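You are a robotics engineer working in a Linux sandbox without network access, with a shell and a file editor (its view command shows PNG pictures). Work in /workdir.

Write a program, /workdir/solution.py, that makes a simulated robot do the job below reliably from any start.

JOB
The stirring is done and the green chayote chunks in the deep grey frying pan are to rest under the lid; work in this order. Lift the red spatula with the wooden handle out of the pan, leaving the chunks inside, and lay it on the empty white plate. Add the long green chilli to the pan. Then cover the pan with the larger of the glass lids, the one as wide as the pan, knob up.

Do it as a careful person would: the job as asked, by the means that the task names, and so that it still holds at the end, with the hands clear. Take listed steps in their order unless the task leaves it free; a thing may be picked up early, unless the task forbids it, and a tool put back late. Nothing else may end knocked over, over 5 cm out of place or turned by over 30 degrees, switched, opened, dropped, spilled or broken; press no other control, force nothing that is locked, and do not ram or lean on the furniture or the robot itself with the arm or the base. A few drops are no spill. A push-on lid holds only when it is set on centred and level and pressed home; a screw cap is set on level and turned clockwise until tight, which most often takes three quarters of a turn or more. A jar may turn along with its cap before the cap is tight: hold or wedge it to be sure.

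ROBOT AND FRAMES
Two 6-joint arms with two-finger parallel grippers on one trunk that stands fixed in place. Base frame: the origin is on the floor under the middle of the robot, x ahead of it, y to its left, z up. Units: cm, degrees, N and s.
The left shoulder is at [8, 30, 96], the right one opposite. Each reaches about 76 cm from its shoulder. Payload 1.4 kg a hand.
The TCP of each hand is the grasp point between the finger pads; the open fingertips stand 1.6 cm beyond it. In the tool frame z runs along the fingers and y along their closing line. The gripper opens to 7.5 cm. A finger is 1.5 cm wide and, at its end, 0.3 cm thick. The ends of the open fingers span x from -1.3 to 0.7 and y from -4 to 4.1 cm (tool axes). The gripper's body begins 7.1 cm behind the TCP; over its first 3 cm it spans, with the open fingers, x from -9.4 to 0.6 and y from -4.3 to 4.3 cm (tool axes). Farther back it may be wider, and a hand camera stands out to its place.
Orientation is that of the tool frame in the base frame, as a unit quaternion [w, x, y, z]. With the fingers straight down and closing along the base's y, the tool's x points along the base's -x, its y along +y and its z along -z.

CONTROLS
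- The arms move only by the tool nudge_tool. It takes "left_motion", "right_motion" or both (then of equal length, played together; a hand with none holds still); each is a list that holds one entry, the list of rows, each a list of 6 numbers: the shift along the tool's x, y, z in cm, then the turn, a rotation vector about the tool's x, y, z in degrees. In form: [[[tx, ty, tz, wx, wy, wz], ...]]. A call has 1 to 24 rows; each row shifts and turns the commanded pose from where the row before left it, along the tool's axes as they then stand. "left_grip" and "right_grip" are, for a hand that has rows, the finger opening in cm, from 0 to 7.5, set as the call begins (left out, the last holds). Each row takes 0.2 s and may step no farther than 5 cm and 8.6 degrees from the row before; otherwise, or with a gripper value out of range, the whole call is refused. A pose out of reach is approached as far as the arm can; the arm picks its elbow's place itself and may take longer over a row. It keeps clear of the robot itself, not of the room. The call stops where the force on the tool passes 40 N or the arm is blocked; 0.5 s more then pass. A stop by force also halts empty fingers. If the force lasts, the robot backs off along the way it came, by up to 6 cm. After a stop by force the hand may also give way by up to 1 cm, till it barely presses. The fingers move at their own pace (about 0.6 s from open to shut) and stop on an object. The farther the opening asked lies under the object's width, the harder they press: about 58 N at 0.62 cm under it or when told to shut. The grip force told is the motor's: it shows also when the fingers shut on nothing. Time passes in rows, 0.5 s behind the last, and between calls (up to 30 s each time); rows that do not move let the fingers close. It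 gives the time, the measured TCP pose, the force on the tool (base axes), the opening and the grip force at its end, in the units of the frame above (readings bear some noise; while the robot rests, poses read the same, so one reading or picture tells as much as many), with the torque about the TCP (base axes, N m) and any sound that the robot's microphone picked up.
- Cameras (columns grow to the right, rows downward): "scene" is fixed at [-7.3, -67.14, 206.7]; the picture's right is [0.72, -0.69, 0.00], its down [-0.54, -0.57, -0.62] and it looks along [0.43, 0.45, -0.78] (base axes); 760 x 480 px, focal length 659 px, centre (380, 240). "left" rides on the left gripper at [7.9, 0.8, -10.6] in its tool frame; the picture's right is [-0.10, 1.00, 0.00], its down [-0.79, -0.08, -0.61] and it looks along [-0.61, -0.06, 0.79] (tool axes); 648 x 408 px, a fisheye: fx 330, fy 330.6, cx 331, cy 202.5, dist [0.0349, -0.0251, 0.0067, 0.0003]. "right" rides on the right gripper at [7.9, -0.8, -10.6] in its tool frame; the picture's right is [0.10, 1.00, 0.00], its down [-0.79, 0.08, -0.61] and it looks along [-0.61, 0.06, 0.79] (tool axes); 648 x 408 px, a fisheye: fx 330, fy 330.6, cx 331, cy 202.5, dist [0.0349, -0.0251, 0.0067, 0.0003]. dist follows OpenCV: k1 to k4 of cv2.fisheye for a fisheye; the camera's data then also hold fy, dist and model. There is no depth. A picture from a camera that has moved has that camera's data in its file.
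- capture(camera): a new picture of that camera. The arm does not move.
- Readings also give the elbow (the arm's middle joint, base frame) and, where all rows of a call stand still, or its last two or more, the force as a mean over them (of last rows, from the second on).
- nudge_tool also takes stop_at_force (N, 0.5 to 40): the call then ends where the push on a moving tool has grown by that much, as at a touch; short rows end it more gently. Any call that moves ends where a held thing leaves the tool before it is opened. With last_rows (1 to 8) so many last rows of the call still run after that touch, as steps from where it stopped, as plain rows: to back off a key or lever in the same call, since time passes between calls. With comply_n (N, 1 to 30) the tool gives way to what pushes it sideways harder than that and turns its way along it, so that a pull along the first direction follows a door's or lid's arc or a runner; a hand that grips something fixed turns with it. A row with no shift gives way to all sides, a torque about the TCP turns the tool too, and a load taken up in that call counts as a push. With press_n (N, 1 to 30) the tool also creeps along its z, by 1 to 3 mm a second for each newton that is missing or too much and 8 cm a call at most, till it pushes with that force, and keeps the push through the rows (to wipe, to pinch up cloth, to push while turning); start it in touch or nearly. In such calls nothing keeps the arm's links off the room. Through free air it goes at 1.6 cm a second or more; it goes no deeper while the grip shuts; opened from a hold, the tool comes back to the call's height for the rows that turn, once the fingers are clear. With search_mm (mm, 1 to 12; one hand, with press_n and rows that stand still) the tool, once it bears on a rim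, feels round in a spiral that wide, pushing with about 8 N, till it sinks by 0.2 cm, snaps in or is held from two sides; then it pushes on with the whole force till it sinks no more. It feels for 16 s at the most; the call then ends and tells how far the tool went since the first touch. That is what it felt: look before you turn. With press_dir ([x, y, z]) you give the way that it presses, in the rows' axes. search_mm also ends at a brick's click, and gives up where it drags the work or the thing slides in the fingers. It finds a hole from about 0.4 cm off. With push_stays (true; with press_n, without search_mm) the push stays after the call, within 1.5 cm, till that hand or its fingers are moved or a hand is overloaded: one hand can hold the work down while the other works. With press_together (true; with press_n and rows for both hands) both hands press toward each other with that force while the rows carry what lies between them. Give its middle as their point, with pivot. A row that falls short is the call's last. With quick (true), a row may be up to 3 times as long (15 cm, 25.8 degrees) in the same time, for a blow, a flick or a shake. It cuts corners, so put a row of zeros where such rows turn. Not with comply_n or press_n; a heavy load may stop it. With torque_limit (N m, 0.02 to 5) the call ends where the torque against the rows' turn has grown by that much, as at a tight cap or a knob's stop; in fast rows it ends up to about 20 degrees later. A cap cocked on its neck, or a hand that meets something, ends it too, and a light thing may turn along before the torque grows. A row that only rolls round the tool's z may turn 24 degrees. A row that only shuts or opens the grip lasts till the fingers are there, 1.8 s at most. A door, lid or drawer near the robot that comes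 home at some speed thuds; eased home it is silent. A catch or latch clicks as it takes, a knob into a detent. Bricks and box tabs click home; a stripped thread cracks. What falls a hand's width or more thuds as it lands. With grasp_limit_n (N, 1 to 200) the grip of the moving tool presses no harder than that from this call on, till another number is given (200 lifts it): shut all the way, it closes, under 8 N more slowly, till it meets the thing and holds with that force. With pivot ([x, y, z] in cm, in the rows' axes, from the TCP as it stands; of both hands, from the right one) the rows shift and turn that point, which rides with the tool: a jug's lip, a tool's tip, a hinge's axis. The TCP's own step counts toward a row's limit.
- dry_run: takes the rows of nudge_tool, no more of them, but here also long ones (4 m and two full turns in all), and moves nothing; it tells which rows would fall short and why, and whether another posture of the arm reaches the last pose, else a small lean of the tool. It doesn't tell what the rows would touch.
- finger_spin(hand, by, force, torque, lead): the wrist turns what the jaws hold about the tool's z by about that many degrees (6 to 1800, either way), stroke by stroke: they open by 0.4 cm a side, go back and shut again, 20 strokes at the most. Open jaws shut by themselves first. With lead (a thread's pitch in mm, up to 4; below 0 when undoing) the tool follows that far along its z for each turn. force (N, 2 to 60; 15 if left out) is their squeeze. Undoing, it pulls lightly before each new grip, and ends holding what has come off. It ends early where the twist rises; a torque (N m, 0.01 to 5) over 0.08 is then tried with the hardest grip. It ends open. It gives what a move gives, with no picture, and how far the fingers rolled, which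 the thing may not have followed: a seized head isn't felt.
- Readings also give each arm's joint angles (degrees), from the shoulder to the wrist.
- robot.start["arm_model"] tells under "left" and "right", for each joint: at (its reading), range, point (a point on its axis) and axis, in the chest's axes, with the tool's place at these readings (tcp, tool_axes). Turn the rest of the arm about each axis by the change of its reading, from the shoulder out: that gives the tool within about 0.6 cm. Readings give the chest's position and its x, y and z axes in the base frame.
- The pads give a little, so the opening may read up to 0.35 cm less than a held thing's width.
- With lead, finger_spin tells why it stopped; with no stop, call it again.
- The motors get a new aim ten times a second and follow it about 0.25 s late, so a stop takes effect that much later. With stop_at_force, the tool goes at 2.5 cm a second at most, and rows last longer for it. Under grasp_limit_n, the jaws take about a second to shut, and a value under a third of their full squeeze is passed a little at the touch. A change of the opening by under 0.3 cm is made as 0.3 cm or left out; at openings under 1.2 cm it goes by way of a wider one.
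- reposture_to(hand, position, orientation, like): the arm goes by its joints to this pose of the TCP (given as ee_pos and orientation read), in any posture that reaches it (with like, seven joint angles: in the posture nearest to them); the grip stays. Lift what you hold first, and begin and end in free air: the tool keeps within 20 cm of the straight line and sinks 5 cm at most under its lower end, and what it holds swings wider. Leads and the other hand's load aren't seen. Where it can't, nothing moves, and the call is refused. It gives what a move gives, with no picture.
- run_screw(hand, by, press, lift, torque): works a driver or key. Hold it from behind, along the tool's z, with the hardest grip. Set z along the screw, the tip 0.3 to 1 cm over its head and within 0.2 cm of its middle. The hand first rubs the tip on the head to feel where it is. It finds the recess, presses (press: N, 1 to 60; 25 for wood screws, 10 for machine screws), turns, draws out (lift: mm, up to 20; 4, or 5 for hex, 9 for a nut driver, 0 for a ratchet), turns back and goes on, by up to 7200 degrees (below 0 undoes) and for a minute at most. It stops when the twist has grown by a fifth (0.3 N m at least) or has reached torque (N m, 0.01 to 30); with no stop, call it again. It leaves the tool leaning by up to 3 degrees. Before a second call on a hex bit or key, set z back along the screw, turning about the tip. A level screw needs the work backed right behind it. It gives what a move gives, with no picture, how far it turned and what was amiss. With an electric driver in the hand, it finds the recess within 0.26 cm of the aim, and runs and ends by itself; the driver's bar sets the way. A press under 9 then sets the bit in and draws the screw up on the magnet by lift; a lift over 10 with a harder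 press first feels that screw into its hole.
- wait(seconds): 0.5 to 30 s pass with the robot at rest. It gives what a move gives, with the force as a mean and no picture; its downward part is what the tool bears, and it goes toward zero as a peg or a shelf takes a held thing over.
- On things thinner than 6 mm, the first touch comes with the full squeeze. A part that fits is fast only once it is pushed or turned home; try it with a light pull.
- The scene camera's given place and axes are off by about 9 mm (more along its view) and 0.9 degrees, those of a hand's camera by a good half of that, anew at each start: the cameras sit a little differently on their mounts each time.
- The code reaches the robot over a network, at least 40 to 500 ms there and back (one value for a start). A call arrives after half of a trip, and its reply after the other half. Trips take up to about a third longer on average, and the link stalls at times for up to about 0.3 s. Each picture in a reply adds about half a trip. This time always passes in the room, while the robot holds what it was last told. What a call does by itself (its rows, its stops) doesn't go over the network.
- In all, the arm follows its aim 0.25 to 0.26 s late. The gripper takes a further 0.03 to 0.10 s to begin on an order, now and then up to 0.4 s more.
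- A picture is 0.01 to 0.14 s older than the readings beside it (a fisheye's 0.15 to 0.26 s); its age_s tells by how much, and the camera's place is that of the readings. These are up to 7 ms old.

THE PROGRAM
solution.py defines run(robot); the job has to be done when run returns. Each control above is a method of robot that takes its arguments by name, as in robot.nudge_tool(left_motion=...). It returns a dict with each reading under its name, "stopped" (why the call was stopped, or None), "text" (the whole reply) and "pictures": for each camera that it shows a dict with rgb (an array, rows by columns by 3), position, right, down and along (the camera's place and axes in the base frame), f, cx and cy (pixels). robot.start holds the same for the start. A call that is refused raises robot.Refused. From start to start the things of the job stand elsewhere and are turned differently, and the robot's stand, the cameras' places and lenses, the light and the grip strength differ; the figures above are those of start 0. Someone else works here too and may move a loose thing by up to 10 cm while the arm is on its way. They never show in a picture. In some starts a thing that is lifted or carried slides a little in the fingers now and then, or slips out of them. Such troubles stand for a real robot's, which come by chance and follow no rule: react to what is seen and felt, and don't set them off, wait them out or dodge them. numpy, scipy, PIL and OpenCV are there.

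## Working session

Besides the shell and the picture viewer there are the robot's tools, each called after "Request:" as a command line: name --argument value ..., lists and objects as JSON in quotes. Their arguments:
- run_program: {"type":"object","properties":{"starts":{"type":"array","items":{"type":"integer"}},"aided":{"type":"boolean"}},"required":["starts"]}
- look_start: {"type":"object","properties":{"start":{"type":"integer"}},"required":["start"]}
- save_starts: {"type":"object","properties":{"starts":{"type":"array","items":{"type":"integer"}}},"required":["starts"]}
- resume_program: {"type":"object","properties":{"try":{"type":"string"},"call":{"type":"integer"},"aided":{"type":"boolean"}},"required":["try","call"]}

Start 0 reads:
t: 0.0
left_ee_pos: [30.57, 30.02, 88.5]
left_orientation: [0.001, 0.005, 1.0, 0.004]
left_contact_force: [-0.1, -0.7, 0.0]
left_wrist_torque: [0.01, -0.01, 0.0]
left_finger_gap: 7.5
left_grip_force: 0.1
left_joint angles: [0.3, 7.9, 0.0, 118.3, 53.7, 90.5, -0.3]
left_elbow: [11.6, 30.0, 122.11]
right_ee_pos: [30.64, -29.87, 88.44]
right_orientation: [0.002, -0.004, 1.0, 0.003]
right_contact_force: [-0.6, 1.3, 0.2]
right_wrist_torque: [0.0, 0.0, 0.02]
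right_finger_gap: 7.5
right_grip_force: 0.0
right_joint angles: [0.1, 8.0, 0.0, 118.3, 53.5, 89.6, -0.3]
right_elbow: [11.69, -30.0, 122.1]
chest position: [0.02, -0.01, 96.01]
chest axes: [[1.0, 0.0, 0.0], [0.0, 1.0, 0.0], [0.0, 0.0, 1.0]]
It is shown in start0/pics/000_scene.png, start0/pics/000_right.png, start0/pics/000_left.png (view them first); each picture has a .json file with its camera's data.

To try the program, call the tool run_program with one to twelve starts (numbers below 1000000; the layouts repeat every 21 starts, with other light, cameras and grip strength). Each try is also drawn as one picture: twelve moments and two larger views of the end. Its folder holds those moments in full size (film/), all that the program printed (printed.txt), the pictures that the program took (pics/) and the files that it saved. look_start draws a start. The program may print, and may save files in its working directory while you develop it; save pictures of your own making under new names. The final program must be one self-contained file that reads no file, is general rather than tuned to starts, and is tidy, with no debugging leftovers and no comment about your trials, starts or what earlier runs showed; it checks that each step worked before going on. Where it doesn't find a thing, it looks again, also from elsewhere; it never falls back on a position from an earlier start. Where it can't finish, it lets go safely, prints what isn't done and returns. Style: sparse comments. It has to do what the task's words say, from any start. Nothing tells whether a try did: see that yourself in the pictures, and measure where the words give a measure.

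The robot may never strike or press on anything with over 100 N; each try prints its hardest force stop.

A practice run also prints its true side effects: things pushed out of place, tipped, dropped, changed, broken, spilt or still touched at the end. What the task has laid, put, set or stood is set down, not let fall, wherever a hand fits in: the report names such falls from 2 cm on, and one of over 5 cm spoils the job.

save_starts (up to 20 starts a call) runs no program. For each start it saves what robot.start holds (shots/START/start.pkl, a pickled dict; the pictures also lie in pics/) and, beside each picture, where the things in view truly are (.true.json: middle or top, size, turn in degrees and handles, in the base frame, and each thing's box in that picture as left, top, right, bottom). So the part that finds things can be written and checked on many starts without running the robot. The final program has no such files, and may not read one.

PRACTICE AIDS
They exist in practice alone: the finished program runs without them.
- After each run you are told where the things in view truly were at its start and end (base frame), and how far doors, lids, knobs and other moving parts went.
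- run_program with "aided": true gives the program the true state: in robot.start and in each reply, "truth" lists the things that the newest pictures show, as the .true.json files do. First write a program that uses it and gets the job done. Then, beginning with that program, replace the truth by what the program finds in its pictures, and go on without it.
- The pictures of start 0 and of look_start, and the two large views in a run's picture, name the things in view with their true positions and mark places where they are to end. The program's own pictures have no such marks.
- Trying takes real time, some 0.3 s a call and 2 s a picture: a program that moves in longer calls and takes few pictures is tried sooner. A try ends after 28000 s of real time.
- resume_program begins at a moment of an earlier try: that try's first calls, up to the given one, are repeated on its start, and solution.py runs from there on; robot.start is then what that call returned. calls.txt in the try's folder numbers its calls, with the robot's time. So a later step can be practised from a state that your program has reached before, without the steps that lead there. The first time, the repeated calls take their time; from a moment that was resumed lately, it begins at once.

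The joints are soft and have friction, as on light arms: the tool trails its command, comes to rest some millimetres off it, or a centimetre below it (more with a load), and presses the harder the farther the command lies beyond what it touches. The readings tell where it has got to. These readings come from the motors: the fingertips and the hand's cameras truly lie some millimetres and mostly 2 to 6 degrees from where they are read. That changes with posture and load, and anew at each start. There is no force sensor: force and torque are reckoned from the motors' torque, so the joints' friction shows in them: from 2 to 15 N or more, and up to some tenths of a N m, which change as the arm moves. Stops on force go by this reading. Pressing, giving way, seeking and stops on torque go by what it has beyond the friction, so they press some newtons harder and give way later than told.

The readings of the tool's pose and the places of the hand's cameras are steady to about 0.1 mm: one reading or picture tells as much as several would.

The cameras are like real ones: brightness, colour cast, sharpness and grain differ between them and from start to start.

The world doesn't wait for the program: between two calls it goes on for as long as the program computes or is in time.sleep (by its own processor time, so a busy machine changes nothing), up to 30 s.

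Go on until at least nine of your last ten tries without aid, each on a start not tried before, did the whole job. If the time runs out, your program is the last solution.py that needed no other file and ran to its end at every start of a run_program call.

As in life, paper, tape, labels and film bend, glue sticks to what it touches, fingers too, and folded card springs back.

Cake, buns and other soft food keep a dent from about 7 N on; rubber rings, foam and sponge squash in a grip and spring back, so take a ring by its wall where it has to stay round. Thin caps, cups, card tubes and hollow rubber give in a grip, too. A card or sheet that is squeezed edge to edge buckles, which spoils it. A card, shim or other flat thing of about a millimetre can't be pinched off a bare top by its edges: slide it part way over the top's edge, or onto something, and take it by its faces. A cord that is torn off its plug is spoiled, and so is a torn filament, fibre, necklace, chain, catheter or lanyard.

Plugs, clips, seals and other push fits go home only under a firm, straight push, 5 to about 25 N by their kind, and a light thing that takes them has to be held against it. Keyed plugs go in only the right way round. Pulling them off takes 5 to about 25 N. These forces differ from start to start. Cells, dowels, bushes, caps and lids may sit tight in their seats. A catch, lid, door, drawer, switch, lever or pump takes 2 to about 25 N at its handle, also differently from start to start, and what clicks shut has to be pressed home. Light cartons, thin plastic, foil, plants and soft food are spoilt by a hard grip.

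```bash
cd /workdir; ls -laR . | head -60; cat start0/pics/*.json; nproc; free -g; python3 -c "import cv2,numpy,scipy;print(cv2.__version__,numpy.__version__,scipy.__version__)"; pip list 2>/dev/null
```

```text
.:
total 16
drwxr-xr-x  4 agent agent 4096 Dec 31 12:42 .
drwxr-xr-x 22 root  root  4096 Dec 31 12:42 ..
drwxr-xr-x  2 agent agent 4096 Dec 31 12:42 pics
drwxr-xr-x  3 agent agent 4096 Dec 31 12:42 start0

./pics:
total 8
drwxr-xr-x 2 agent agent 4096 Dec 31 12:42 .
drwxr-xr-x 4 agent agent 4096 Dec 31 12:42 ..

./start0:
total 12
drwxr-xr-x 3 agent agent 4096 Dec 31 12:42 .
drwxr-xr-x 4 agent agent 4096 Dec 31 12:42 ..
drwxr-xr-x 2 agent agent 4096 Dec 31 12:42 pics

./start0/pics:
total 1180
drwxr-xr-x 2 agent agent   4096 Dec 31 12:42 .
drwxr-xr-x 3 agent agent   4096 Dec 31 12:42 ..
-rw-r--r-- 1 agent agent    272 Jan  1  1970 000_left.json
-rw-r--r-- 1 agent agent 300355 Jan  1  1970 000_left.png
-rw-r--r-- 1 agent agent    270 Jan  1  1970 000_right.json
-rw-r--r-- 1 agent agent 295539 Jan  1  1970 000_right.png
-rw-r--r-- 1 agent agent    194 Jan  1  1970 000_scene.json
-rw-r--r-- 1 agent agent 582893 Jan  1  1970 000_scene.png
{"position": [22.63, 30.73, 99.14], "right": [0.1076, 0.9941, 0.0092], "down": [0.7845, -0.0907, 0.6136], "along": [0.6108, -0.0589, -0.7896], "f": 330.0, "cx": 331.0, "cy": 202.5, "fy": 330.6, "dist": [0.0349, -0.0251, 0.0067, 0.0003], "model": "fisheye", "age_s": 0.216}{"position": [22.73, -30.68, 99.08], "right": [-0.104, 0.9946, 0.007], "down": [0.7839, 0.0777, 0.6159], "along": [0.6121, 0.0695, -0.7877], "f": 330.0, "cx": 331.0, "cy": 202.5, "fy": 330.6, "dist": [0.0349, -0.0251, 0.0067, 0.0003], "model": "fisheye", "age_s": 0.233}{"position": [-7.3, -67.14, 206.7], "right": [0.7208, -0.6931, 0.0], "down": [-0.544, -0.5658, -0.6196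], "along": [0.4294, 0.4466, -0.7849], "f": 659.4, "cx": 380.0, "cy": 240.0, "age_s": 0.142}2
               total        used        free      shared  buff/cache   available
Mem:               3           0           3           0           0           3
Swap:              0           0           0
4.12.0 2.3.5 1.16.1
```

View /workdir/start0/pics/000_scene.png

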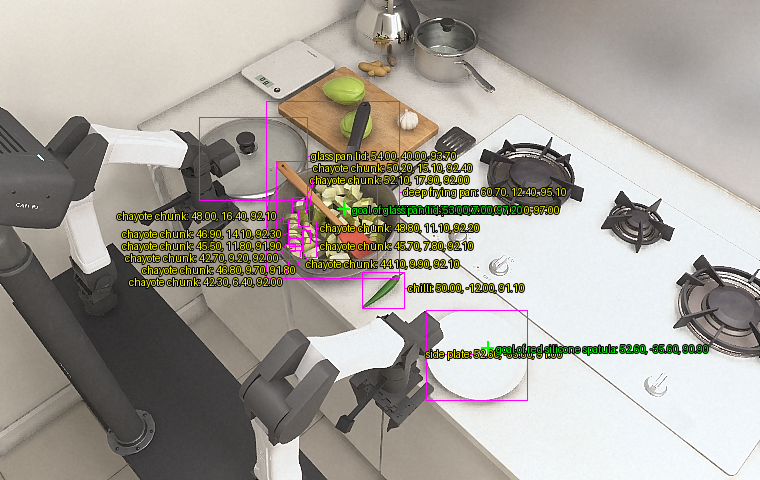

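View /workdir/start0/pics/000_right.png

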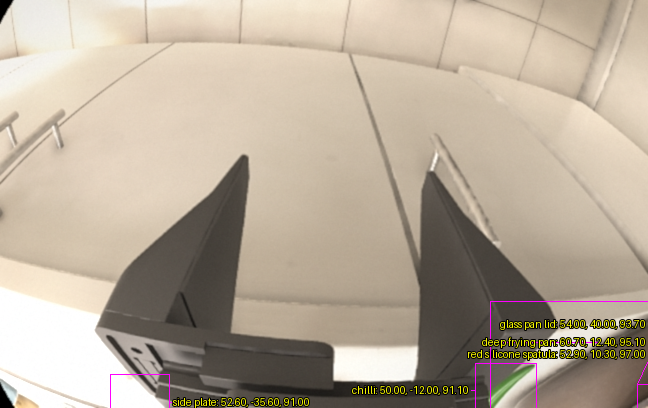

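View /workdir/start0/pics/000_left.png

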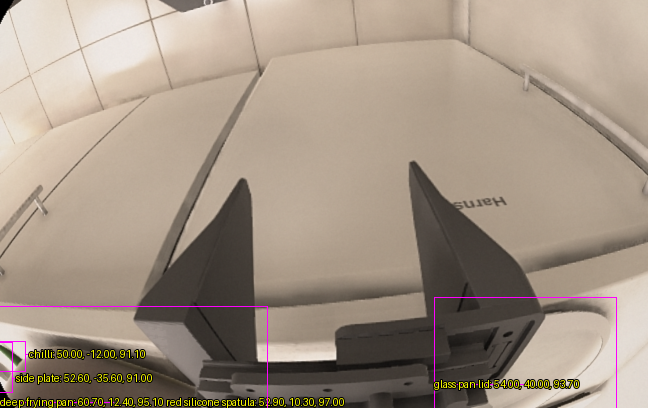

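Request:
save_starts --starts '[0,1,2,3,4,5,6,7,8,9,10,11,12,13,14,15,16,17,18,19]'

```text
shots/0: start.pkl, pics/000_scene.true.json, pics/000_right.true.json, pics/000_left.true.json
shots/1: start.pkl, pics/000_scene.true.json, pics/000_right.true.json, pics/000_left.true.json
shots/2: start.pkl, pics/000_scene.true.json, pics/000_right.true.json, pics/000_left.true.json
shots/3: start.pkl, pics/000_scene.true.json, pics/000_right.true.json, pics/000_left.true.json
shots/4: start.pkl, pics/000_scene.true.json, pics/000_right.true.json, pics/000_left.true.json
shots/5: start.pkl, pics/000_scene.true.json, pics/000_right.true.json, pics/000_left.true.json
shots/6: start.pkl, pics/000_scene.true.json, pics/000_right.true.json, pics/000_left.true.json
shots/7: start.pkl, pics/000_scene.true.json, pics/000_right.true.json, pics/000_left.true.json
shots/8: start.pkl, pics/000_scene.true.json, pics/000_right.true.json, pics/000_left.true.json
shots/9: start.pkl, pics/000_scene.true.json, pics/000_right.true.json, pics/000_left.true.json
shots/10: start.pkl, pics/000_scene.true.json, pics/000_right.true.json, pics/000_left.true.json
shots/11: start.pkl, pics/000_scene.true.json, pics/000_right.true.json, pics/000_left.true.json
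shots/12: start.pkl, pics/000_scene.true.json, pics/000_right.true.json, pics/000_left.true.json
shots/13: start.pkl, pics/000_scene.true.json, pics/000_right.true.json, pics/000_left.true.json
shots/14: start.pkl, pics/000_scene.true.json, pics/000_right.true.json, pics/000_left.true.json
shots/15: start.pkl, pics/000_scene.true.json, pics/000_right.true.json, pics/000_left.true.json
shots/16: start.pkl, pics/000_scene.true.json, pics/000_right.true.json, pics/000_left.true.json
shots/17: start.pkl, pics/000_scene.true.json, pics/000_right.true.json, pics/000_left.true.json
shots/18: start.pkl, pics/000_scene.true.json, pics/000_right.true.json, pics/000_left.true.json
shots/19: start.pkl, pics/000_scene.true.json, pics/000_right.true.json, pics/000_left.true.json
```

```bash
cd /workdir; ls shots shots/0 shots/0/pics; cat shots/0/pics/000_scene.true.json; echo; python3 -c "
import pickle
s=pickle.load(open('shots/0/start.pkl','rb'))
for k,v in s.items():
    if k=='pictures':
        for c,p in v.items(): print(c,{a:(b if a!='rgb' else b.shape) for a,b in p.items()})
    else: print(k,':',v)
"
```

```text
shots:
0
1
10
11
12
13
14
15
16
17
18
19
2
3
4
5
6
7
8
9

shots/0:
pics
start.pkl

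shots/0/pics:
000_left.json
000_left.png
000_left.true.json
000_right.json
000_right.png
000_right.true.json
000_scene.json
000_scene.png
000_scene.true.json
{"time_s": 0.0, "things": [{"name": "red silicone spatula", "centre": [52.9, 10.3, 97.0], "size": [31.2, 5.2, 1.2], "yaw": -90.0, "tilt": 11, "foot_top_z": [93.5, 100.5], "handles": [[53.0, 18.8, 98.5]], "box": [276, 161, 377, 259]}, {"name": "side plate", "centre": [52.6, -35.6, 91.0], "size": [20.0, 19.7, 2.0], "yaw": 30.0, "tilt": 0, "foot_top_z": [90.0, 92.0], "box": [426, 310, 527, 400]}, {"name": "chilli", "centre": [50.0, -12.0, 91.1], "size": [12.4, 1.9, 2.2], "yaw": 0.0, "tilt": 0, "foot_top_z": [90.0, 92.2], "box": [362, 272, 404, 308]}, {"name": "deep frying pan", "centre": [60.7, 12.4, 95.1], "size": [52.4, 28.6, 10.1], "yaw": 35.0, "tilt": 0, "foot_top_z": [90.0, 100.3], "handles": [[74.7, 22.2, 98.5]], "box": [266, 101, 399, 278]}, {"name": "glass pan lid", "centre": [54.0, 40.0, 93.7], "size": [29.0, 29.0, 7.4], "yaw": -90.0, "tilt": 0, "foot_top_z": [90.0, 97.4], "handles": [[54.0, 40.0, 96.6]], "box": [199, 117, 307, 200]}, {"name": "chayote chunk", "centre": [48.0, 16.4, 92.1], "size": [3.3, 3.7, 3.0], "yaw": 172.0, "tilt": 0, "foot_top_z": [90.5, 93.6], "box": [283, 213, 299, 223]}, {"name": "chayote chunk", "centre": [46.9, 14.1, 92.3], "size": [3.1, 3.3, 3.5], "yaw": 171.0, "tilt": 4, "foot_top_z": [90.4, 94.1], "box": [288, 219, 303, 233]}, {"name": "chayote chunk", "centre": [45.5, 11.8, 91.9], "size": [3.1, 3.4, 2.7], "yaw": 171.0, "tilt": 0, "foot_top_z": [90.5, 93.2], "box": [288, 229, 303, 243]}, {"name": "chayote chunk", "centre": [42.7, 9.2, 92.0], "size": [3.0, 2.3, 3.1], "yaw": 171.0, "tilt": 3, "foot_top_z": [90.3, 93.6], "box": [285, 244, 295, 251]}, {"name": "chayote chunk", "centre":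 [44.1, 9.9, 92.1], "size": [2.5, 3.0, 3.2], "yaw": 172.0, "tilt": 1, "foot_top_z": [90.5, 93.7], "box": [289, 238, 302, 250]}, {"name": "chayote chunk", "centre": [52.1, 17.9, 92.0], "size": [3.6, 3.1, 2.9], "yaw": 171.0, "tilt": 1, "foot_top_z": [90.5, 93.5], "box": [292, 197, 306, 213]}, {"name": "chayote chunk", "centre": [50.2, 15.1, 92.4], "size": [2.5, 3.5, 3.6], "yaw": 171.0, "tilt": 0, "foot_top_z": [90.5, 94.2], "box": [298, 209, 309, 226]}, {"name": "chayote chunk", "centre": [46.8, 9.7, 91.8], "size": [1.7, 3.1, 2.5], "yaw": 171.0, "tilt": 0, "foot_top_z": [90.5, 93.0], "box": [302, 230, 310, 243]}, {"name": "chayote chunk", "centre": [42.3, 6.4, 92.0], "size": [3.0, 3.9, 3.4], "yaw": 174.0, "tilt": 7, "foot_top_z": [90.0, 94.0], "box": [289, 246, 303, 259]}, {"name": "chayote chunk", "centre": [48.8, 11.1, 92.2], "size": [2.6, 3.5, 3.4], "yaw": 171.0, "tilt": 0, "foot_top_z": [90.5, 93.9], "box": [303, 221, 316, 237]}, {"name": "chayote chunk", "centre": [45.7, 7.8, 92.1], "size": [4.0, 2.7, 3.1], "yaw": 174.0, "tilt": 0, "foot_top_z": [90.5, 93.6], "box": [303, 237, 316, 257]}]}
stopped : None
text : t: 0.0
left_ee_pos: [30.57, 30.02, 88.5]
left_orientation: [0.001, 0.005, 1.0, 0.004]
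left_contact_force: [-0.1, -0.7, 0.0]
left_wrist_torque: [0.01, -0.01, 0.0]
left_finger_gap: 7.5
left_grip_force: 0.1
left_joint angles: [0.3, 7.9, 0.0, 118.3, 53.7, 90.5, -0.3]
left_elbow: [11.6, 30.0, 122.11]
right_ee_pos: [30.64, -29.87, 88.44]
right_orientation: [0.002, -0.004, 1.0, 0.003]
right_contact_force: [-0.6, 1.3, 0.2]
right_wrist_torque: [0.0, 0.0, 0.02]
right_finger_gap: 7.5
right_grip_force: 0.0
right_joint angles: [0.1, 8.0, 0.0, 118.3, 53.5, 89.6, -0.3]
right_elbow: [11.69, -30.0, 122.1]
chest position: [0.02, -0.01, 96.01]
chest axes: [[1.0, 0.0, 0.0], [0.0, 1.0, 0.0], [0.0, 0.0, 1.0]]
t : 0.0
left_ee_pos : [30.57, 30.02, 88.5]
left_orientation : [0.001, 0.005, 1.0, 0.004]
left_contact_force : [-0.1, -0.7, 0.0]
left_wrist_torque : [0.01, -0.01, 0.0]
left_finger_gap : 7.5
left_grip_force : 0.1
left_joint angles : [0.3, 7.9, 0.0, 118.3, 53.7, 90.5, -0.3]
left_elbow : [11.6, 30.0, 122.11]
right_ee_pos : [30.64, -29.87, 88.44]
right_orientation : [0.002, -0.004, 1.0, 0.003]
right_contact_force : [-0.6, 1.3, 0.2]
right_wrist_torque : [0.0, 0.0, 0.02]
right_finger_gap : 7.5
right_grip_force : 0.0
right_joint angles : [0.1, 8.0, 0.0, 118.3, 53.5, 89.6, -0.3]
right_elbow : [11.69, -30.0, 122.1]
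chest position : [0.02, -0.01, 96.01]
chest axes : [[1.0, 0.0, 0.0], [0.0, 1.0, 0.0], [0.0, 0.0, 1.0]]
scene {'position': array([ -7.3 , -67.14, 206.7 ]), 'right': array([ 0.7208, -0.6931,  0.    ]), 'down': array([-0.544 , -0.5658, -0.6196]), 'along': array([ 0.4294,  0.4466, -0.7849]), 'f': 659.4, 'cx': 380.0, 'cy': 240.0, 'age_s': 0.142, 'rgb': (480, 760, 3)}
right {'position': array([ 22.73, -30.68,  99.08]), 'right': array([-0.104 ,  0.9946,  0.007 ]), 'down': array([0.7839, 0.0777, 0.6159]), 'along': array([ 0.6121,  0.0695, -0.7877]), 'f': 330.0, 'cx': 331.0, 'cy': 202.5, 'fy': 330.6, 'dist': array([ 0.0349, -0.0251,  0.0067,  0.0003]), 'model': 'fisheye', 'age_s': 0.233, 'rgb': (408, 648, 3)}
left {'position': array([22.63, 30.73, 99.14]), 'right': array([0.1076, 0.9941, 0.0092]), 'down': array([ 0.7845, -0.0907,  0.6136]), 'along': array([ 0.6108, -0.0589, -0.7896]), 'f': 330.0, 'cx': 331.0, 'cy': 202.5, 'fy': 330.6, 'dist': array([ 0.0349, -0.0251,  0.0067,  0.0003]), 'model': 'fisheye', 'age_s': 0.216, 'rgb': (408, 648, 3)}
arm_model : {'left': {'at': [0.29, 7.9, 0.0, 118.3, 53.7, 90.45, -0.26], 'range': [[-148.0, 173.0], [-88.0, 118.0], [0.0, 0.0], [2.0, 175.0], [-88.0, 88.0], [2.0, 178.0], [-118.0, 118.0]], 'point': [[6.0, 30.0, -4.09], [8.0, 29.99, 0.0], [8.0, 29.99, 0.0], [11.63, 29.97, 26.15], [34.94, 29.85, 16.52], [38.91, 29.83, 9.13], [34.96, 29.88, 5.59]], 'axis': [[0.0, 0.0, -1.0], [0.0051, 1.0, 0.0], [0.0, 0.0, 0.0], [0.0051, 1.0, 0.0], [0.0051, 1.0, 0.0], [1.0, -0.0051, 0.0017], [-0.0017, -0.0079, 1.0]], 'slides': [False, False, False, False, False, False, False], 'tcp': [30.58, 30.02, -7.52], 'tool_axes': [[-1.0, 0.0096, -0.0017], [0.0096, 0.9999, 0.0079], [0.0017, 0.0079, -1.0]]}, 'right': {'at': [0.14, 7.97, 0.0, 118.31, 53.53, 89.65, -0.29], 'range':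 [[-148.0, 173.0], [-88.0, 118.0], [0.0, 0.0], [2.0, 175.0], [-88.0, 88.0], [2.0, 178.0], [-118.0, 118.0]], 'point': [[6.0, -30.0, -4.09], [8.0, -29.99, 0.0], [8.0, -29.99, 0.0], [11.66, -29.98, 26.14], [34.96, -29.93, 16.48], [38.93, -29.92, 9.1], [35.0, -29.91, 5.55]], 'axis': [[0.0, 0.0, 1.0], [-0.0024, 1.0, 0.0], [0.0, 0.0, 0.0], [-0.0024, 1.0, 0.0], [-0.0024, 1.0, 0.0], [-1.0, -0.0024, -0.0032], [0.0032, 0.0061, -1.0]], 'slides': [False, False, False, False, False, False, False], 'tcp': [30.64, -29.86, -7.56], 'tool_axes': [[-1.0, -0.0074, -0.0033], [-0.0074, 1.0, 0.0061], [0.0032, 0.0061, -1.0]]}}
```

Request:
save_starts --starts '[20,21,22,23,24,25,26,27,28,29,30,31,32,33,34,35,36,37,38,39]'

```text
shots/20: start.pkl, pics/000_scene.true.json, pics/000_right.true.json, pics/000_left.true.json
shots/21: start.pkl, pics/000_scene.true.json, pics/000_right.true.json, pics/000_left.true.json
shots/22: start.pkl, pics/000_scene.true.json, pics/000_right.true.json, pics/000_left.true.json
shots/23: start.pkl, pics/000_scene.true.json, pics/000_right.true.json, pics/000_left.true.json
shots/24: start.pkl, pics/000_scene.true.json, pics/000_right.true.json, pics/000_left.true.json
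shots/25: start.pkl, pics/000_scene.true.json, pics/000_right.true.json, pics/000_left.true.json
shots/26: start.pkl, pics/000_scene.true.json, pics/000_right.true.json, pics/000_left.true.json
shots/27: start.pkl, pics/000_scene.true.json, pics/000_right.true.json, pics/000_left.true.json
shots/28: start.pkl, pics/000_scene.true.json, pics/000_right.true.json, pics/000_left.true.json
shots/29: start.pkl, pics/000_scene.true.json, pics/000_right.true.json, pics/000_left.true.json
shots/30: start.pkl, pics/000_scene.true.json, pics/000_right.true.json, pics/000_left.true.json
shots/31: start.pkl, pics/000_scene.true.json, pics/000_right.true.json, pics/000_left.true.json
shots/32: start.pkl, pics/000_scene.true.json, pics/000_right.true.json, pics/000_left.true.json
shots/33: start.pkl, pics/000_scene.true.json, pics/000_right.true.json, pics/000_left.true.json
shots/34: start.pkl, pics/000_scene.true.json, pics/000_right.true.json, pics/000_left.true.json
shots/35: start.pkl, pics/000_scene.true.json, pics/000_right.true.json, pics/000_left.true.json
shots/36: start.pkl, pics/000_scene.true.json, pics/000_right.true.json, pics/000_left.true.json
shots/37: start.pkl, pics/000_scene.true.json, pics/000_right.true.json, pics/000_left.true.json
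shots/38: start.pkl, pics/000_scene.true.json, pics/000_right.true.json, pics/000_left.true.json
shots/39: start.pkl, pics/000_scene.true.json, pics/000_right.true.json, pics/000_left.true.json
```

```bash
cd /workdir; mkdir -p dev; python3 -c "
import pickle,json,numpy as np
for i in range(40):
    s=pickle.load(open(f'shots/{i}/start.pkl','rb'))
    T=json.load(open(f'shots/{i}/pics/000_scene.true.json'))['things']
    p=s['pictures']['scene']
    print(i,p['position'],p['along'],p['f'],s['chest position'],s['left_ee_pos'],s['right_ee_pos'])
    if i<23:
      for t in T:
        if 'chunk' in t['name']: continue
        print('    ',t['name'][:14].ljust(14),t['centre'],t['size'],t['yaw'],t['tilt'],t['foot_top_z'],t.get('handles',''))
"
python3 -c "
import pickle,numpy as np,cv2
for k in range(0,24,6):
    ims=[pickle.load(open(f'shots/{i}/start.pkl','rb'))['pictures']['scene']['rgb'][:,:,::-1].copy() for i in range(k,k+6)]
    for j,im in enumerate(ims): cv2.putText(im,str(k+j),(10,30),0,1,(0,0,255),2)
    cv2.imwrite(f'dev/m{k}.png',np.vstack([np.hstack(ims[j:j+2]) for j in (0,2,4)]))
"
```

```text
0 [ -7.3  -67.14 206.7 ] [ 0.4294  0.4466 -0.7849] 659.4 [0.02, -0.01, 96.01] [30.57, 30.02, 88.5] [30.64, -29.87, 88.44]
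     red silicone s [52.9, 10.3, 97.0] [31.2, 5.2, 1.2] -90.0 11 [93.5, 100.5] [[53.0, 18.8, 98.5]]
     side plate     [52.6, -35.6, 91.0] [20.0, 19.7, 2.0] 30.0 0 [90.0, 92.0] 
     chilli         [50.0, -12.0, 91.1] [12.4, 1.9, 2.2] 0.0 0 [90.0, 92.2] 
     deep frying pa [60.7, 12.4, 95.1] [52.4, 28.6, 10.1] 35.0 0 [90.0, 100.3] [[74.7, 22.2, 98.5]]
     glass pan lid  [54.0, 40.0, 93.7] [29.0, 29.0, 7.4] -90.0 0 [90.0, 97.4] [[54.0, 40.0, 96.6]]
1 [ 42.63 -80.13 174.37] [ 0.0684  0.6488 -0.7579] 466.0 [0.01, -0.01, 96.01] [30.01, 24.53, 88.52] [30.63, -29.94, 88.42]
     red silicone s [47.9, 5.3, 97.0] [31.2, 5.2, 1.2] -90.0 11 [93.5, 100.5] [[48.0, 13.8, 98.5]]
     side plate     [46.8, -42.3, 91.0] [20.0, 19.7, 2.0] -72.0 0 [90.0, 92.0] 
     chilli         [45.0, -17.0, 91.1] [12.4, 1.9, 2.2] 0.0 0 [90.0, 92.2] 
     deep frying pa [55.7, 7.4, 95.1] [52.4, 28.6, 10.1] 35.0 0 [90.0, 100.3] [[69.7, 17.2, 98.5]]
     glass pan lid  [49.0, 35.0, 93.7] [29.0, 29.0, 7.4] -90.0 0 [90.0, 97.4] [[49.0, 35.0, 96.6]]
2 [103.76  49.24 183.05] [-0.5269 -0.4545 -0.7182] 659.4 [0.0, -0.01, 96.0] [30.19, 30.02, 88.86] [30.78, -29.98, 88.43]
     red silicone s [52.9, 5.3, 97.0] [31.2, 5.2, 1.2] -90.0 11 [93.5, 100.5] [[53.0, 13.8, 98.5]]
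     side plate     [54.6, -40.9, 91.0] [20.0, 19.7, 2.0] 4.0 0 [90.0, 92.0] 
     chilli         [50.0, -17.0, 91.1] [12.4, 1.9, 2.2] 0.0 0 [90.0, 92.2] 
     deep frying pa [60.7, 7.4, 95.1] [52.4, 28.6, 10.1] 35.0 0 [90.0, 100.3] [[74.7, 17.2, 98.5]]
     glass pan lid  [54.0, 35.0, 93.7] [29.0, 29.0, 7.4] -90.0 0 [90.0, 97.4] [[54.0, 35.0, 96.6]]
3 [ 21.79 -78.32 160.99] [ 0.3997  0.6784 -0.6165] 546.7 [-0.0, 0.01, 96.02] [39.74, 29.76, 88.53] [39.39, -30.03, 88.53]
     red silicone s [57.9, 0.3, 97.0] [31.2, 5.2, 1.2] -90.0 11 [93.5, 100.5] [[58.0, 8.8, 98.5]]
     side plate     [57.1, -40.2, 91.0] [20.0, 19.7, 2.0] 37.0 0 [90.0, 92.0] 
     chilli         [55.0, -22.0, 91.1] [12.4, 1.9, 2.2] 0.0 0 [90.0, 92.2] 
     deep frying pa [65.7, 2.4, 95.1] [52.4, 28.6, 10.1] 35.0 0 [90.0, 100.3] [[79.7, 12.2, 98.5]]
     glass pan lid  [59.0, 30.0, 93.7] [29.0, 29.0, 7.4] -90.0 0 [90.0, 97.4] [[59.0, 30.0, 96.6]]
4 [118.95  20.55 184.69] [-0.6405 -0.1869 -0.7449] 626.1 [0.01, -0.01, 96.01] [30.63, 30.1, 88.42] [30.89, -30.03, 88.52]
     red silicone s [52.9, 5.3, 97.0] [31.2, 5.2, 1.2] -90.0 11 [93.5, 100.5] [[53.0, 13.8, 98.5]]
     side plate     [54.7, -35.7, 91.0] [20.0, 19.7, 2.0] -68.0 0 [90.0, 92.0] 
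     chilli         [50.0, -17.0, 91.1] [12.4, 1.9, 2.2] 0.0 0 [90.0, 92.2] 
     deep frying pa [60.7, 7.4, 95.1] [52.4, 28.6, 10.1] 35.0 0 [90.0, 100.3] [[74.7, 17.2, 98.5]]
     glass pan lid  [54.0, 35.0, 93.7] [29.0, 29.0, 7.4] -90.0 0 [90.0, 97.4] [[54.0, 35.0, 96.6]]
5 [  45.91 -100.39  192.96] [ 0.1167  0.6929 -0.7115] 659.4 [-0.0, 0.01, 96.0] [39.85, 30.3, 88.56] [39.74, -30.26, 88.44]
     red silicone s [57.9, 5.3, 97.0] [31.2, 5.2, 1.2] -90.0 11 [93.5, 100.5] [[58.0, 13.8, 98.5]]
     side plate     [59.0, -36.7, 91.0] [20.0, 19.7, 2.0] 0.0 0 [90.0, 92.0] 
     chilli         [55.0, -17.0, 91.1] [12.4, 1.9, 2.2] 0.0 0 [90.0, 92.2] 
     deep frying pa [65.7, 7.4, 95.1] [52.4, 28.6, 10.1] 35.0 0 [90.0, 100.3] [[79.7, 17.2, 98.5]]
     glass pan lid  [59.0, 35.0, 93.7] [29.0, 29.0, 7.4] -90.0 0 [90.0, 97.4] [[59.0, 35.0, 96.6]]
6 [  9.01 -66.07 171.22] [ 0.4727  0.5267 -0.7064] 582.6 [-0.01, -0.0, 95.98] [30.58, 29.95, 88.51] [30.59, -29.77, 88.44]
     red silicone s [52.9, 0.3, 97.0] [31.2, 5.2, 1.2] -90.0 11 [93.5, 100.5] [[53.0, 8.8, 98.5]]
     side plate     [59.2, -43.8, 91.0] [20.0, 19.7, 2.0] 170.0 0 [90.0, 92.0] 
     chilli         [50.0, -22.0, 91.1] [12.4, 1.9, 2.2] 0.0 0 [90.0, 92.2] 
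     deep frying pa [60.7, 2.4, 95.1] [52.4, 28.6, 10.1] 35.0 0 [90.0, 100.3] [[74.7, 12.2, 98.5]]
     glass pan lid  [54.0, 30.0, 93.7] [29.0, 29.0, 7.4] -90.0 0 [90.0, 97.4] [[54.0, 30.0, 96.6]]
7 [  25.94 -106.6   187.2 ] [ 0.2599  0.7147 -0.6494] 659.4 [-0.0, -0.0, 95.99] [39.75, 29.97, 88.56] [39.73, -29.75, 88.48]
     red silicone s [57.9, 5.3, 97.0] [31.2, 5.2, 1.2] -90.0 11 [93.5, 100.5] [[58.0, 13.8, 98.5]]
     side plate     [58.7, -41.3, 91.0] [20.0, 19.7, 2.0] -79.0 0 [90.0, 92.0] 
     chilli         [55.0, -17.0, 91.1] [12.4, 1.9, 2.2] 0.0 0 [90.0, 92.2] 
     deep frying pa [65.7, 7.4, 95.1] [52.4, 28.6, 10.1] 35.0 0 [90.0, 100.3] [[79.7, 17.2, 98.5]]
     glass pan lid  [59.0, 35.0, 93.7] [29.0, 29.0, 7.4] -90.0 0 [90.0, 97.4] [[59.0, 35.0, 96.6]]
8 [ 48.86 -62.64 183.24] [ 0.0525  0.5376 -0.8416] 491.4 [-0.0, 0.02, 95.99] [30.65, 29.86, 88.54] [30.62, -30.01, 88.46]
     red silicone s [52.9, 10.3, 97.0] [31.2, 5.2, 1.2] -90.0 11 [93.5, 100.5] [[53.0, 18.8, 98.5]]
     side plate     [50.3, -33.3, 91.0] [20.0, 19.7, 2.0] -159.0 0 [90.0, 92.0] 
     chilli         [50.0, -12.0, 91.1] [12.4, 1.9, 2.2] 0.0 0 [90.0, 92.2] 
     deep frying pa [60.7, 12.4, 95.1] [52.4, 28.6, 10.1] 35.0 0 [90.0, 100.3] [[74.7, 22.2, 98.5]]
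     glass pan lid  [54.0, 40.0, 93.7] [29.0, 29.0, 7.4] -90.0 0 [90.0, 97.4] [[54.0, 40.0, 96.6]]
9 [  50.61 -139.47  210.78] [ 0.0058  0.7605 -0.6493] 659.4 [-0.01, -0.01, 96.0] [30.1, 24.4, 88.52] [30.54, -30.22, 88.44]
     red silicone s [47.9, 5.3, 97.0] [31.2, 5.2, 1.2] -90.0 11 [93.5, 100.5] [[48.0, 13.8, 98.5]]
     side plate     [47.7, -34.8, 91.0] [20.0, 19.7, 2.0] 159.0 0 [90.0, 92.0] 
     chilli         [45.0, -17.0, 91.1] [12.4, 1.9, 2.2] 0.0 0 [90.0, 92.2] 
     deep frying pa [55.7, 7.4, 95.1] [52.4, 28.6, 10.1] 35.0 0 [90.0, 100.3] [[69.7, 17.2, 98.5]]
     glass pan lid  [49.0, 35.0, 93.7] [29.0, 29.0, 7.4] -90.0 0 [90.0, 97.4] [[49.0, 35.0, 96.6]]
10 [108.97  28.11 189.46] [-0.5731 -0.2554 -0.7787] 648.3 [-0.01, 0.01, 96.0] [30.79, 30.03, 88.55] [30.72, -30.18, 88.44]
     red silicone s [52.9, 5.3, 97.0] [31.2, 5.2, 1.2] -90.0 11 [93.5, 100.5] [[53.0, 13.8, 98.5]]
     side plate     [57.3, -36.6, 91.0] [20.0, 19.7, 2.0] -170.0 0 [90.0, 92.0] 
     chilli         [50.0, -17.0, 91.1] [12.4, 1.9, 2.2] 0.0 0 [90.0, 92.2] 
     deep frying pa [60.7, 7.4, 95.1] [52.4, 28.6, 10.1] 35.0 0 [90.0, 100.3] [[74.7, 17.2, 98.5]]
     glass pan lid  [54.0, 35.0, 93.7] [29.0, 29.0, 7.4] -90.0 0 [90.0, 97.4] [[54.0, 35.0, 96.6]]
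11 [ 75.43 -71.06 180.18] [-0.157   0.5522 -0.8188] 461.0 [0.02, 0.0, 95.98] [39.74, 29.78, 88.7] [39.83, -30.09, 88.55]
     red silicone s [57.9, 5.3, 97.0] [31.2, 5.2, 1.2] -90.0 11 [93.5, 100.5] [[58.0, 13.8, 98.5]]
     side plate     [62.2, -39.7, 91.0] [20.0, 19.7, 2.0] -103.0 0 [90.0, 92.0] 
     chilli         [55.0, -17.0, 91.1] [12.4, 1.9, 2.2] 0.0 0 [90.0, 92.2] 
     deep frying pa [65.7, 7.4, 95.1] [52.4, 28.6, 10.1] 35.0 0 [90.0, 100.3] [[79.7, 17.2, 98.5]]
     glass pan lid  [59.0, 35.0, 93.7] [29.0, 29.0, 7.4] -90.0 0 [90.0, 97.4] [[59.0, 35.0, 96.6]]
12 [ 21.49  54.39 188.04] [ 0.2174 -0.4572 -0.8624] 406.5 [-0.0, 0.01, 95.99] [30.9, 29.99, 88.57] [30.34, -30.06, 88.44]
     red silicone s [52.9, 10.3, 97.0] [31.2, 5.2, 1.2] -90.0 11 [93.5, 100.5] [[53.0, 18.8, 98.5]]
     side plate     [58.4, -36.4, 91.0] [20.0, 19.7, 2.0] 90.0 0 [90.0, 92.0] 
     chilli         [50.0, -12.0, 91.1] [12.4, 1.9, 2.2] 0.0 0 [90.0, 92.2] 
     deep frying pa [60.7, 12.4, 95.1] [52.4, 28.6, 10.1] 35.0 0 [90.0, 100.3] [[74.7, 22.2, 98.5]]
     glass pan lid  [54.0, 40.0, 93.7] [29.0, 29.0, 7.4] -90.0 0 [90.0, 97.4] [[54.0, 40.0, 96.6]]
13 [ 44.3  -79.76 170.68] [ 0.0558  0.6789 -0.7321] 471.7 [0.0, 0.0, 95.99] [29.95, 24.37, 88.54] [30.66, -29.82, 88.46]
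     red silicone s [47.9, 5.3, 97.0] [31.2, 5.2, 1.2] -90.0 11 [93.5, 100.5] [[48.0, 13.8, 98.5]]
     side plate     [48.6, -37.9, 91.0] [20.0, 19.7, 2.0] 58.0 0 [90.0, 92.0] 
     chilli         [45.0, -17.0, 91.1] [12.4, 1.9, 2.2] 0.0 0 [90.0, 92.2] 
     deep frying pa [55.7, 7.4, 95.1] [52.4, 28.6, 10.1] 35.0 0 [90.0, 100.3] [[69.7, 17.2, 98.5]]
     glass pan lid  [49.0, 35.0, 93.7] [29.0, 29.0, 7.4] -90.0 0 [90.0, 97.4] [[49.0, 35.0, 96.6]]
14 [106.65  40.26 184.33] [-0.5532 -0.408  -0.7263] 659.4 [0.01, 0.01, 96.0] [30.63, 30.06, 88.49] [30.87, -30.16, 88.45]
     red silicone s [52.9, 0.3, 97.0] [31.2, 5.2, 1.2] -90.0 11 [93.5, 100.5] [[53.0, 8.8, 98.5]]
     side plate     [55.2, -45.0, 91.0] [20.0, 19.7, 2.0] -71.0 0 [90.0, 92.0] 
     chilli         [50.0, -22.0, 91.1] [12.4, 1.9, 2.2] 0.0 0 [90.0, 92.2] 
     deep frying pa [60.7, 2.4, 95.1] [52.4, 28.6, 10.1] 35.0 0 [90.0, 100.3] [[74.7, 12.2, 98.5]]
     glass pan lid  [54.0, 30.0, 93.7] [29.0, 29.0, 7.4] -90.0 0 [90.0, 97.4] [[54.0, 30.0, 96.6]]
15 [ 40.26 -61.94 189.98] [ 0.1304  0.4659 -0.8752] 526.0 [-0.01, -0.01, 95.98] [30.44, 30.07, 88.45] [30.62, -29.84, 88.44]
     red silicone s [52.9, 5.3, 97.0] [31.2, 5.2, 1.2] -90.0 11 [93.5, 100.5] [[53.0, 13.8, 98.5]]
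     side plate     [55.3, -40.5, 91.0] [20.0, 19.7, 2.0] 138.0 0 [90.0, 92.0] 
     chilli         [50.0, -17.0, 91.1] [12.4, 1.9, 2.2] 0.0 0 [90.0, 92.2] 
     deep frying pa [60.7, 7.4, 95.1] [52.4, 28.6, 10.1] 35.0 0 [90.0, 100.3] [[74.7, 17.2, 98.5]]
     glass pan lid  [54.0, 35.0, 93.7] [29.0, 29.0, 7.4] -90.0 0 [90.0, 97.4] [[54.0, 35.0, 96.6]]
16 [106.61  48.77 178.99] [-0.5966 -0.4382 -0.6723] 659.4 [-0.01, -0.01, 96.01] [30.11, 24.58, 88.54] [30.63, -30.22, 88.44]
     red silicone s [47.9, 5.3, 97.0] [31.2, 5.2, 1.2] -90.0 11 [93.5, 100.5] [[48.0, 13.8, 98.5]]
     side plate     [47.3, -42.3, 91.0] [20.0, 19.7, 2.0] 114.0 0 [90.0, 92.0] 
     chilli         [45.0, -17.0, 91.1] [12.4, 1.9, 2.2] 0.0 0 [90.0, 92.2] 
     deep frying pa [55.7, 7.4, 95.1] [52.4, 28.6, 10.1] 35.0 0 [90.0, 100.3] [[69.7, 17.2, 98.5]]
     glass pan lid  [49.0, 35.0, 93.7] [29.0, 29.0, 7.4] -90.0 0 [90.0, 97.4] [[49.0, 35.0, 96.6]]
17 [  8.61 -68.98 222.31] [ 0.2729  0.3992 -0.8753] 659.4 [-0.01, 0.0, 95.98] [29.7, 24.61, 88.46] [30.66, -29.86, 88.45]
     red silicone s [47.9, 5.3, 97.0] [31.2, 5.2, 1.2] -90.0 11 [93.5, 100.5] [[48.0, 13.8, 98.5]]
     side plate     [49.5, -42.8, 91.0] [20.0, 19.7, 2.0] 41.0 0 [90.0, 92.0] 
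     chilli         [45.0, -17.0, 91.1] [12.4, 1.9, 2.2] 0.0 0 [90.0, 92.2] 
     deep frying pa [55.7, 7.4, 95.1] [52.4, 28.6, 10.1] 35.0 0 [90.0, 100.3] [[69.7, 17.2, 98.5]]
     glass pan lid  [49.0, 35.0, 93.7] [29.0, 29.0, 7.4] -90.0 0 [90.0, 97.4] [[49.0, 35.0, 96.6]]
18 [ 78.67  56.59 193.19] [-0.2361 -0.4875 -0.8406] 487.7 [0.0, -0.02, 95.99] [30.62, 30.09, 88.44] [30.76, -29.74, 88.47]
     red silicone s [52.9, 10.3, 97.0] [31.2, 5.2, 1.2] -90.0 11 [93.5, 100.5] [[53.0, 18.8, 98.5]]
     side plate     [52.0, -36.4, 91.0] [20.0, 19.7, 2.0] 36.0 0 [90.0, 92.0] 
     chilli         [50.0, -12.0, 91.1] [12.4, 1.9, 2.2] 0.0 0 [90.0, 92.2] 
     deep frying pa [60.7, 12.4, 95.1] [52.4, 28.6, 10.1] 35.0 0 [90.0, 100.3] [[74.7, 22.2, 98.5]]
     glass pan lid  [54.0, 40.0, 93.7] [29.0, 29.0, 7.4] -90.0 0 [90.0, 97.4] [[54.0, 40.0, 96.6]]
19 [ 33.36 -63.38 175.96] [ 0.2191  0.6012 -0.7685] 541.2 [-0.0, 0.0, 96.0] [30.71, 29.97, 88.43] [30.55, -30.03, 88.41]
     red silicone s [52.9, 10.3, 97.0] [31.2, 5.2, 1.2] -90.0 11 [93.5, 100.5] [[53.0, 18.8, 98.5]]
     side plate     [57.5, -32.0, 91.0] [20.0, 19.7, 2.0] -79.0 0 [90.0, 92.0] 
     chilli         [50.0, -12.0, 91.1] [12.4, 1.9, 2.2] 0.0 0 [90.0, 92.2] 
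     deep frying pa [60.7, 12.4, 95.1] [52.4, 28.6, 10.1] 35.0 0 [90.0, 100.3] [[74.7, 22.2, 98.5]]
     glass pan lid  [54.0, 40.0, 93.7] [29.0, 29.0, 7.4] -90.0 0 [90.0, 97.4] [[54.0, 40.0, 96.6]]
20 [ 19.91 -75.59 204.7 ] [ 0.2895  0.5351 -0.7936] 659.4 [-0.01, 0.0, 96.0] [39.61, 29.97, 88.52] [39.71, -29.71, 88.45]
     red silicone s [57.9, 10.3, 97.0] [31.2, 5.2, 1.2] -90.0 11 [93.5, 100.5] [[58.0, 18.8, 98.5]]
     side plate     [58.9, -29.3, 91.0] [20.0, 19.7, 2.0] 16.0 0 [90.0, 92.0] 
     chilli         [55.0, -12.0, 91.1] [12.4, 1.9, 2.2] 0.0 0 [90.0, 92.2] 
     deep frying pa [65.7, 12.4, 95.1] [52.4, 28.6, 10.1] 35.0 0 [90.0, 100.3] [[79.7, 22.2, 98.5]]
     glass pan lid  [59.0, 40.0, 93.7] [29.0, 29.0, 7.4] -90.0 0 [90.0, 97.4] [[59.0, 40.0, 96.6]]
21 [ 29.22 -67.14 176.95] [ 0.2426  0.5975 -0.7643] 522.6 [0.0, -0.01, 95.99] [30.56, 30.25, 88.47] [30.66, -30.02, 88.44]
     red silicone s [52.9, 10.3, 97.0] [31.2, 5.2, 1.2] -90.0 11 [93.5, 100.5] [[53.0, 18.8, 98.5]]
     side plate     [52.6, -35.6, 91.0] [20.0, 19.7, 2.0] 30.0 0 [90.0, 92.0] 
     chilli         [50.0, -12.0, 91.1] [12.4, 1.9, 2.2] 0.0 0 [90.0, 92.2] 
     deep frying pa [60.7, 12.4, 95.1] [52.4, 28.6, 10.1] 35.0 0 [90.0, 100.3] [[74.7, 22.2, 98.5]]
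     glass pan lid  [54.0, 40.0, 93.7] [29.0, 29.0, 7.4] -90.0 0 [90.0, 97.4] [[54.0, 40.0, 96.6]]
22 [  23.09 -104.31  195.63] [ 0.202   0.6734 -0.7112] 659.4 [0.0, -0.02, 96.01] [30.02, 24.59, 88.57] [30.59, -30.23, 88.42]
     red silicone s [47.9, 5.3, 97.0] [31.2, 5.2, 1.2] -90.0 11 [93.5, 100.5] [[48.0, 13.8, 98.5]]
     side plate     [46.8, -42.3, 91.0] [20.0, 19.7, 2.0] -72.0 0 [90.0, 92.0] 
     chilli         [45.0, -17.0, 91.1] [12.4, 1.9, 2.2] 0.0 0 [90.0, 92.2] 
     deep frying pa [55.7, 7.4, 95.1] [52.4, 28.6, 10.1] 35.0 0 [90.0, 100.3] [[69.7, 17.2, 98.5]]
     glass pan lid  [49.0, 35.0, 93.7] [29.0, 29.0, 7.4] -90.0 0 [90.0, 97.4] [[49.0, 35.0, 96.6]]
23 [ 59.13 -59.5  190.87] [-0.0455  0.4524 -0.8907] 463.1 [-0.01, 0.01, 96.01] [30.2, 30.01, 89.12] [30.82, -30.01, 88.49]
24 [ 21.14 -49.95 187.13] [ 0.3474  0.3671 -0.8628] 621.9 [0.01, 0.01, 95.99] [39.74, 30.07, 88.48] [39.32, -29.95, 88.44]
25 [116.95  46.25 174.03] [-0.6546 -0.4144 -0.6322] 659.4 [0.01, 0.01, 96.0] [30.61, 30.03, 88.4] [30.75, -29.88, 88.32]
26 [119.21  31.04 184.08] [-0.6271 -0.2642 -0.7328] 656.4 [0.03, 0.02, 95.99] [39.91, 30.02, 88.64] [39.78, -29.76, 88.47]
27 [ 59.86 -86.71 166.71] [-0.0405  0.7091 -0.7039] 459.3 [-0.0, -0.01, 96.0] [30.57, 30.22, 88.49] [30.57, -30.14, 88.42]
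28 [ 70.91 -73.73 179.63] [-0.1271  0.5727 -0.8099] 461.1 [-0.01, -0.01, 95.98] [39.71, 29.72, 88.43] [39.72, -29.85, 88.46]
29 [ 11.17 -45.63 182.43] [ 0.3884  0.4077 -0.8264] 553.3 [-0.01, 0.01, 95.99] [30.68, 30.02, 88.53] [30.65, -29.83, 88.43]
30 [ 85.19  51.69 187.46] [-0.378  -0.4869 -0.7874] 595.4 [-0.01, -0.01, 96.0] [30.16, 24.65, 88.44] [30.41, -29.78, 88.45]
31 [ 66.26 -99.14 197.77] [-0.0793  0.6586 -0.7483] 659.4 [0.0, -0.01, 96.0] [30.87, 30.03, 88.49] [30.75, -29.96, 88.45]
32 [ 29.3  -98.23 197.12] [ 0.2332  0.6524 -0.7211] 659.4 [0.01, 0.01, 96.0] [39.73, 29.89, 88.53] [39.76, -30.26, 88.45]
33 [ 12.52  49.34 186.4 ] [ 0.3001 -0.4293 -0.8519] 425.4 [-0.01, -0.01, 95.98] [30.91, 30.11, 88.63] [30.32, -29.84, 88.45]
34 [ 68.87 -69.17 181.27] [-0.2104  0.5294 -0.8218] 459.6 [-0.0, 0.01, 96.01] [29.92, 24.37, 88.55] [30.66, -29.78, 88.45]
35 [  69.02 -103.34  204.1 ] [-0.0957  0.6158 -0.7821] 652.8 [0.0, 0.01, 96.01] [30.7, 30.2, 88.6] [30.89, -30.04, 88.5]
36 [ 56.33 -64.13 190.29] [-0.0168  0.4708 -0.8821] 461.8 [-0.01, -0.0, 95.98] [30.43, 30.13, 88.46] [30.65, -30.03, 88.47]
37 [ 64.23 -69.38 186.09] [-0.1672  0.4983 -0.8507] 456.8 [-0.0, -0.01, 95.99] [30.26, 24.67, 88.64] [30.59, -29.83, 88.45]
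38 [ 14.67  51.67 186.99] [ 0.2368 -0.4722 -0.8491] 417.7 [0.0, -0.01, 96.01] [29.87, 24.58, 88.54] [30.69, -30.2, 88.44]
39 [ 98.58  55.12 186.47] [-0.4763 -0.4706 -0.7427] 637.1 [0.02, -0.01, 95.99] [30.61, 29.88, 88.43] [30.77, -29.98, 88.46]
```

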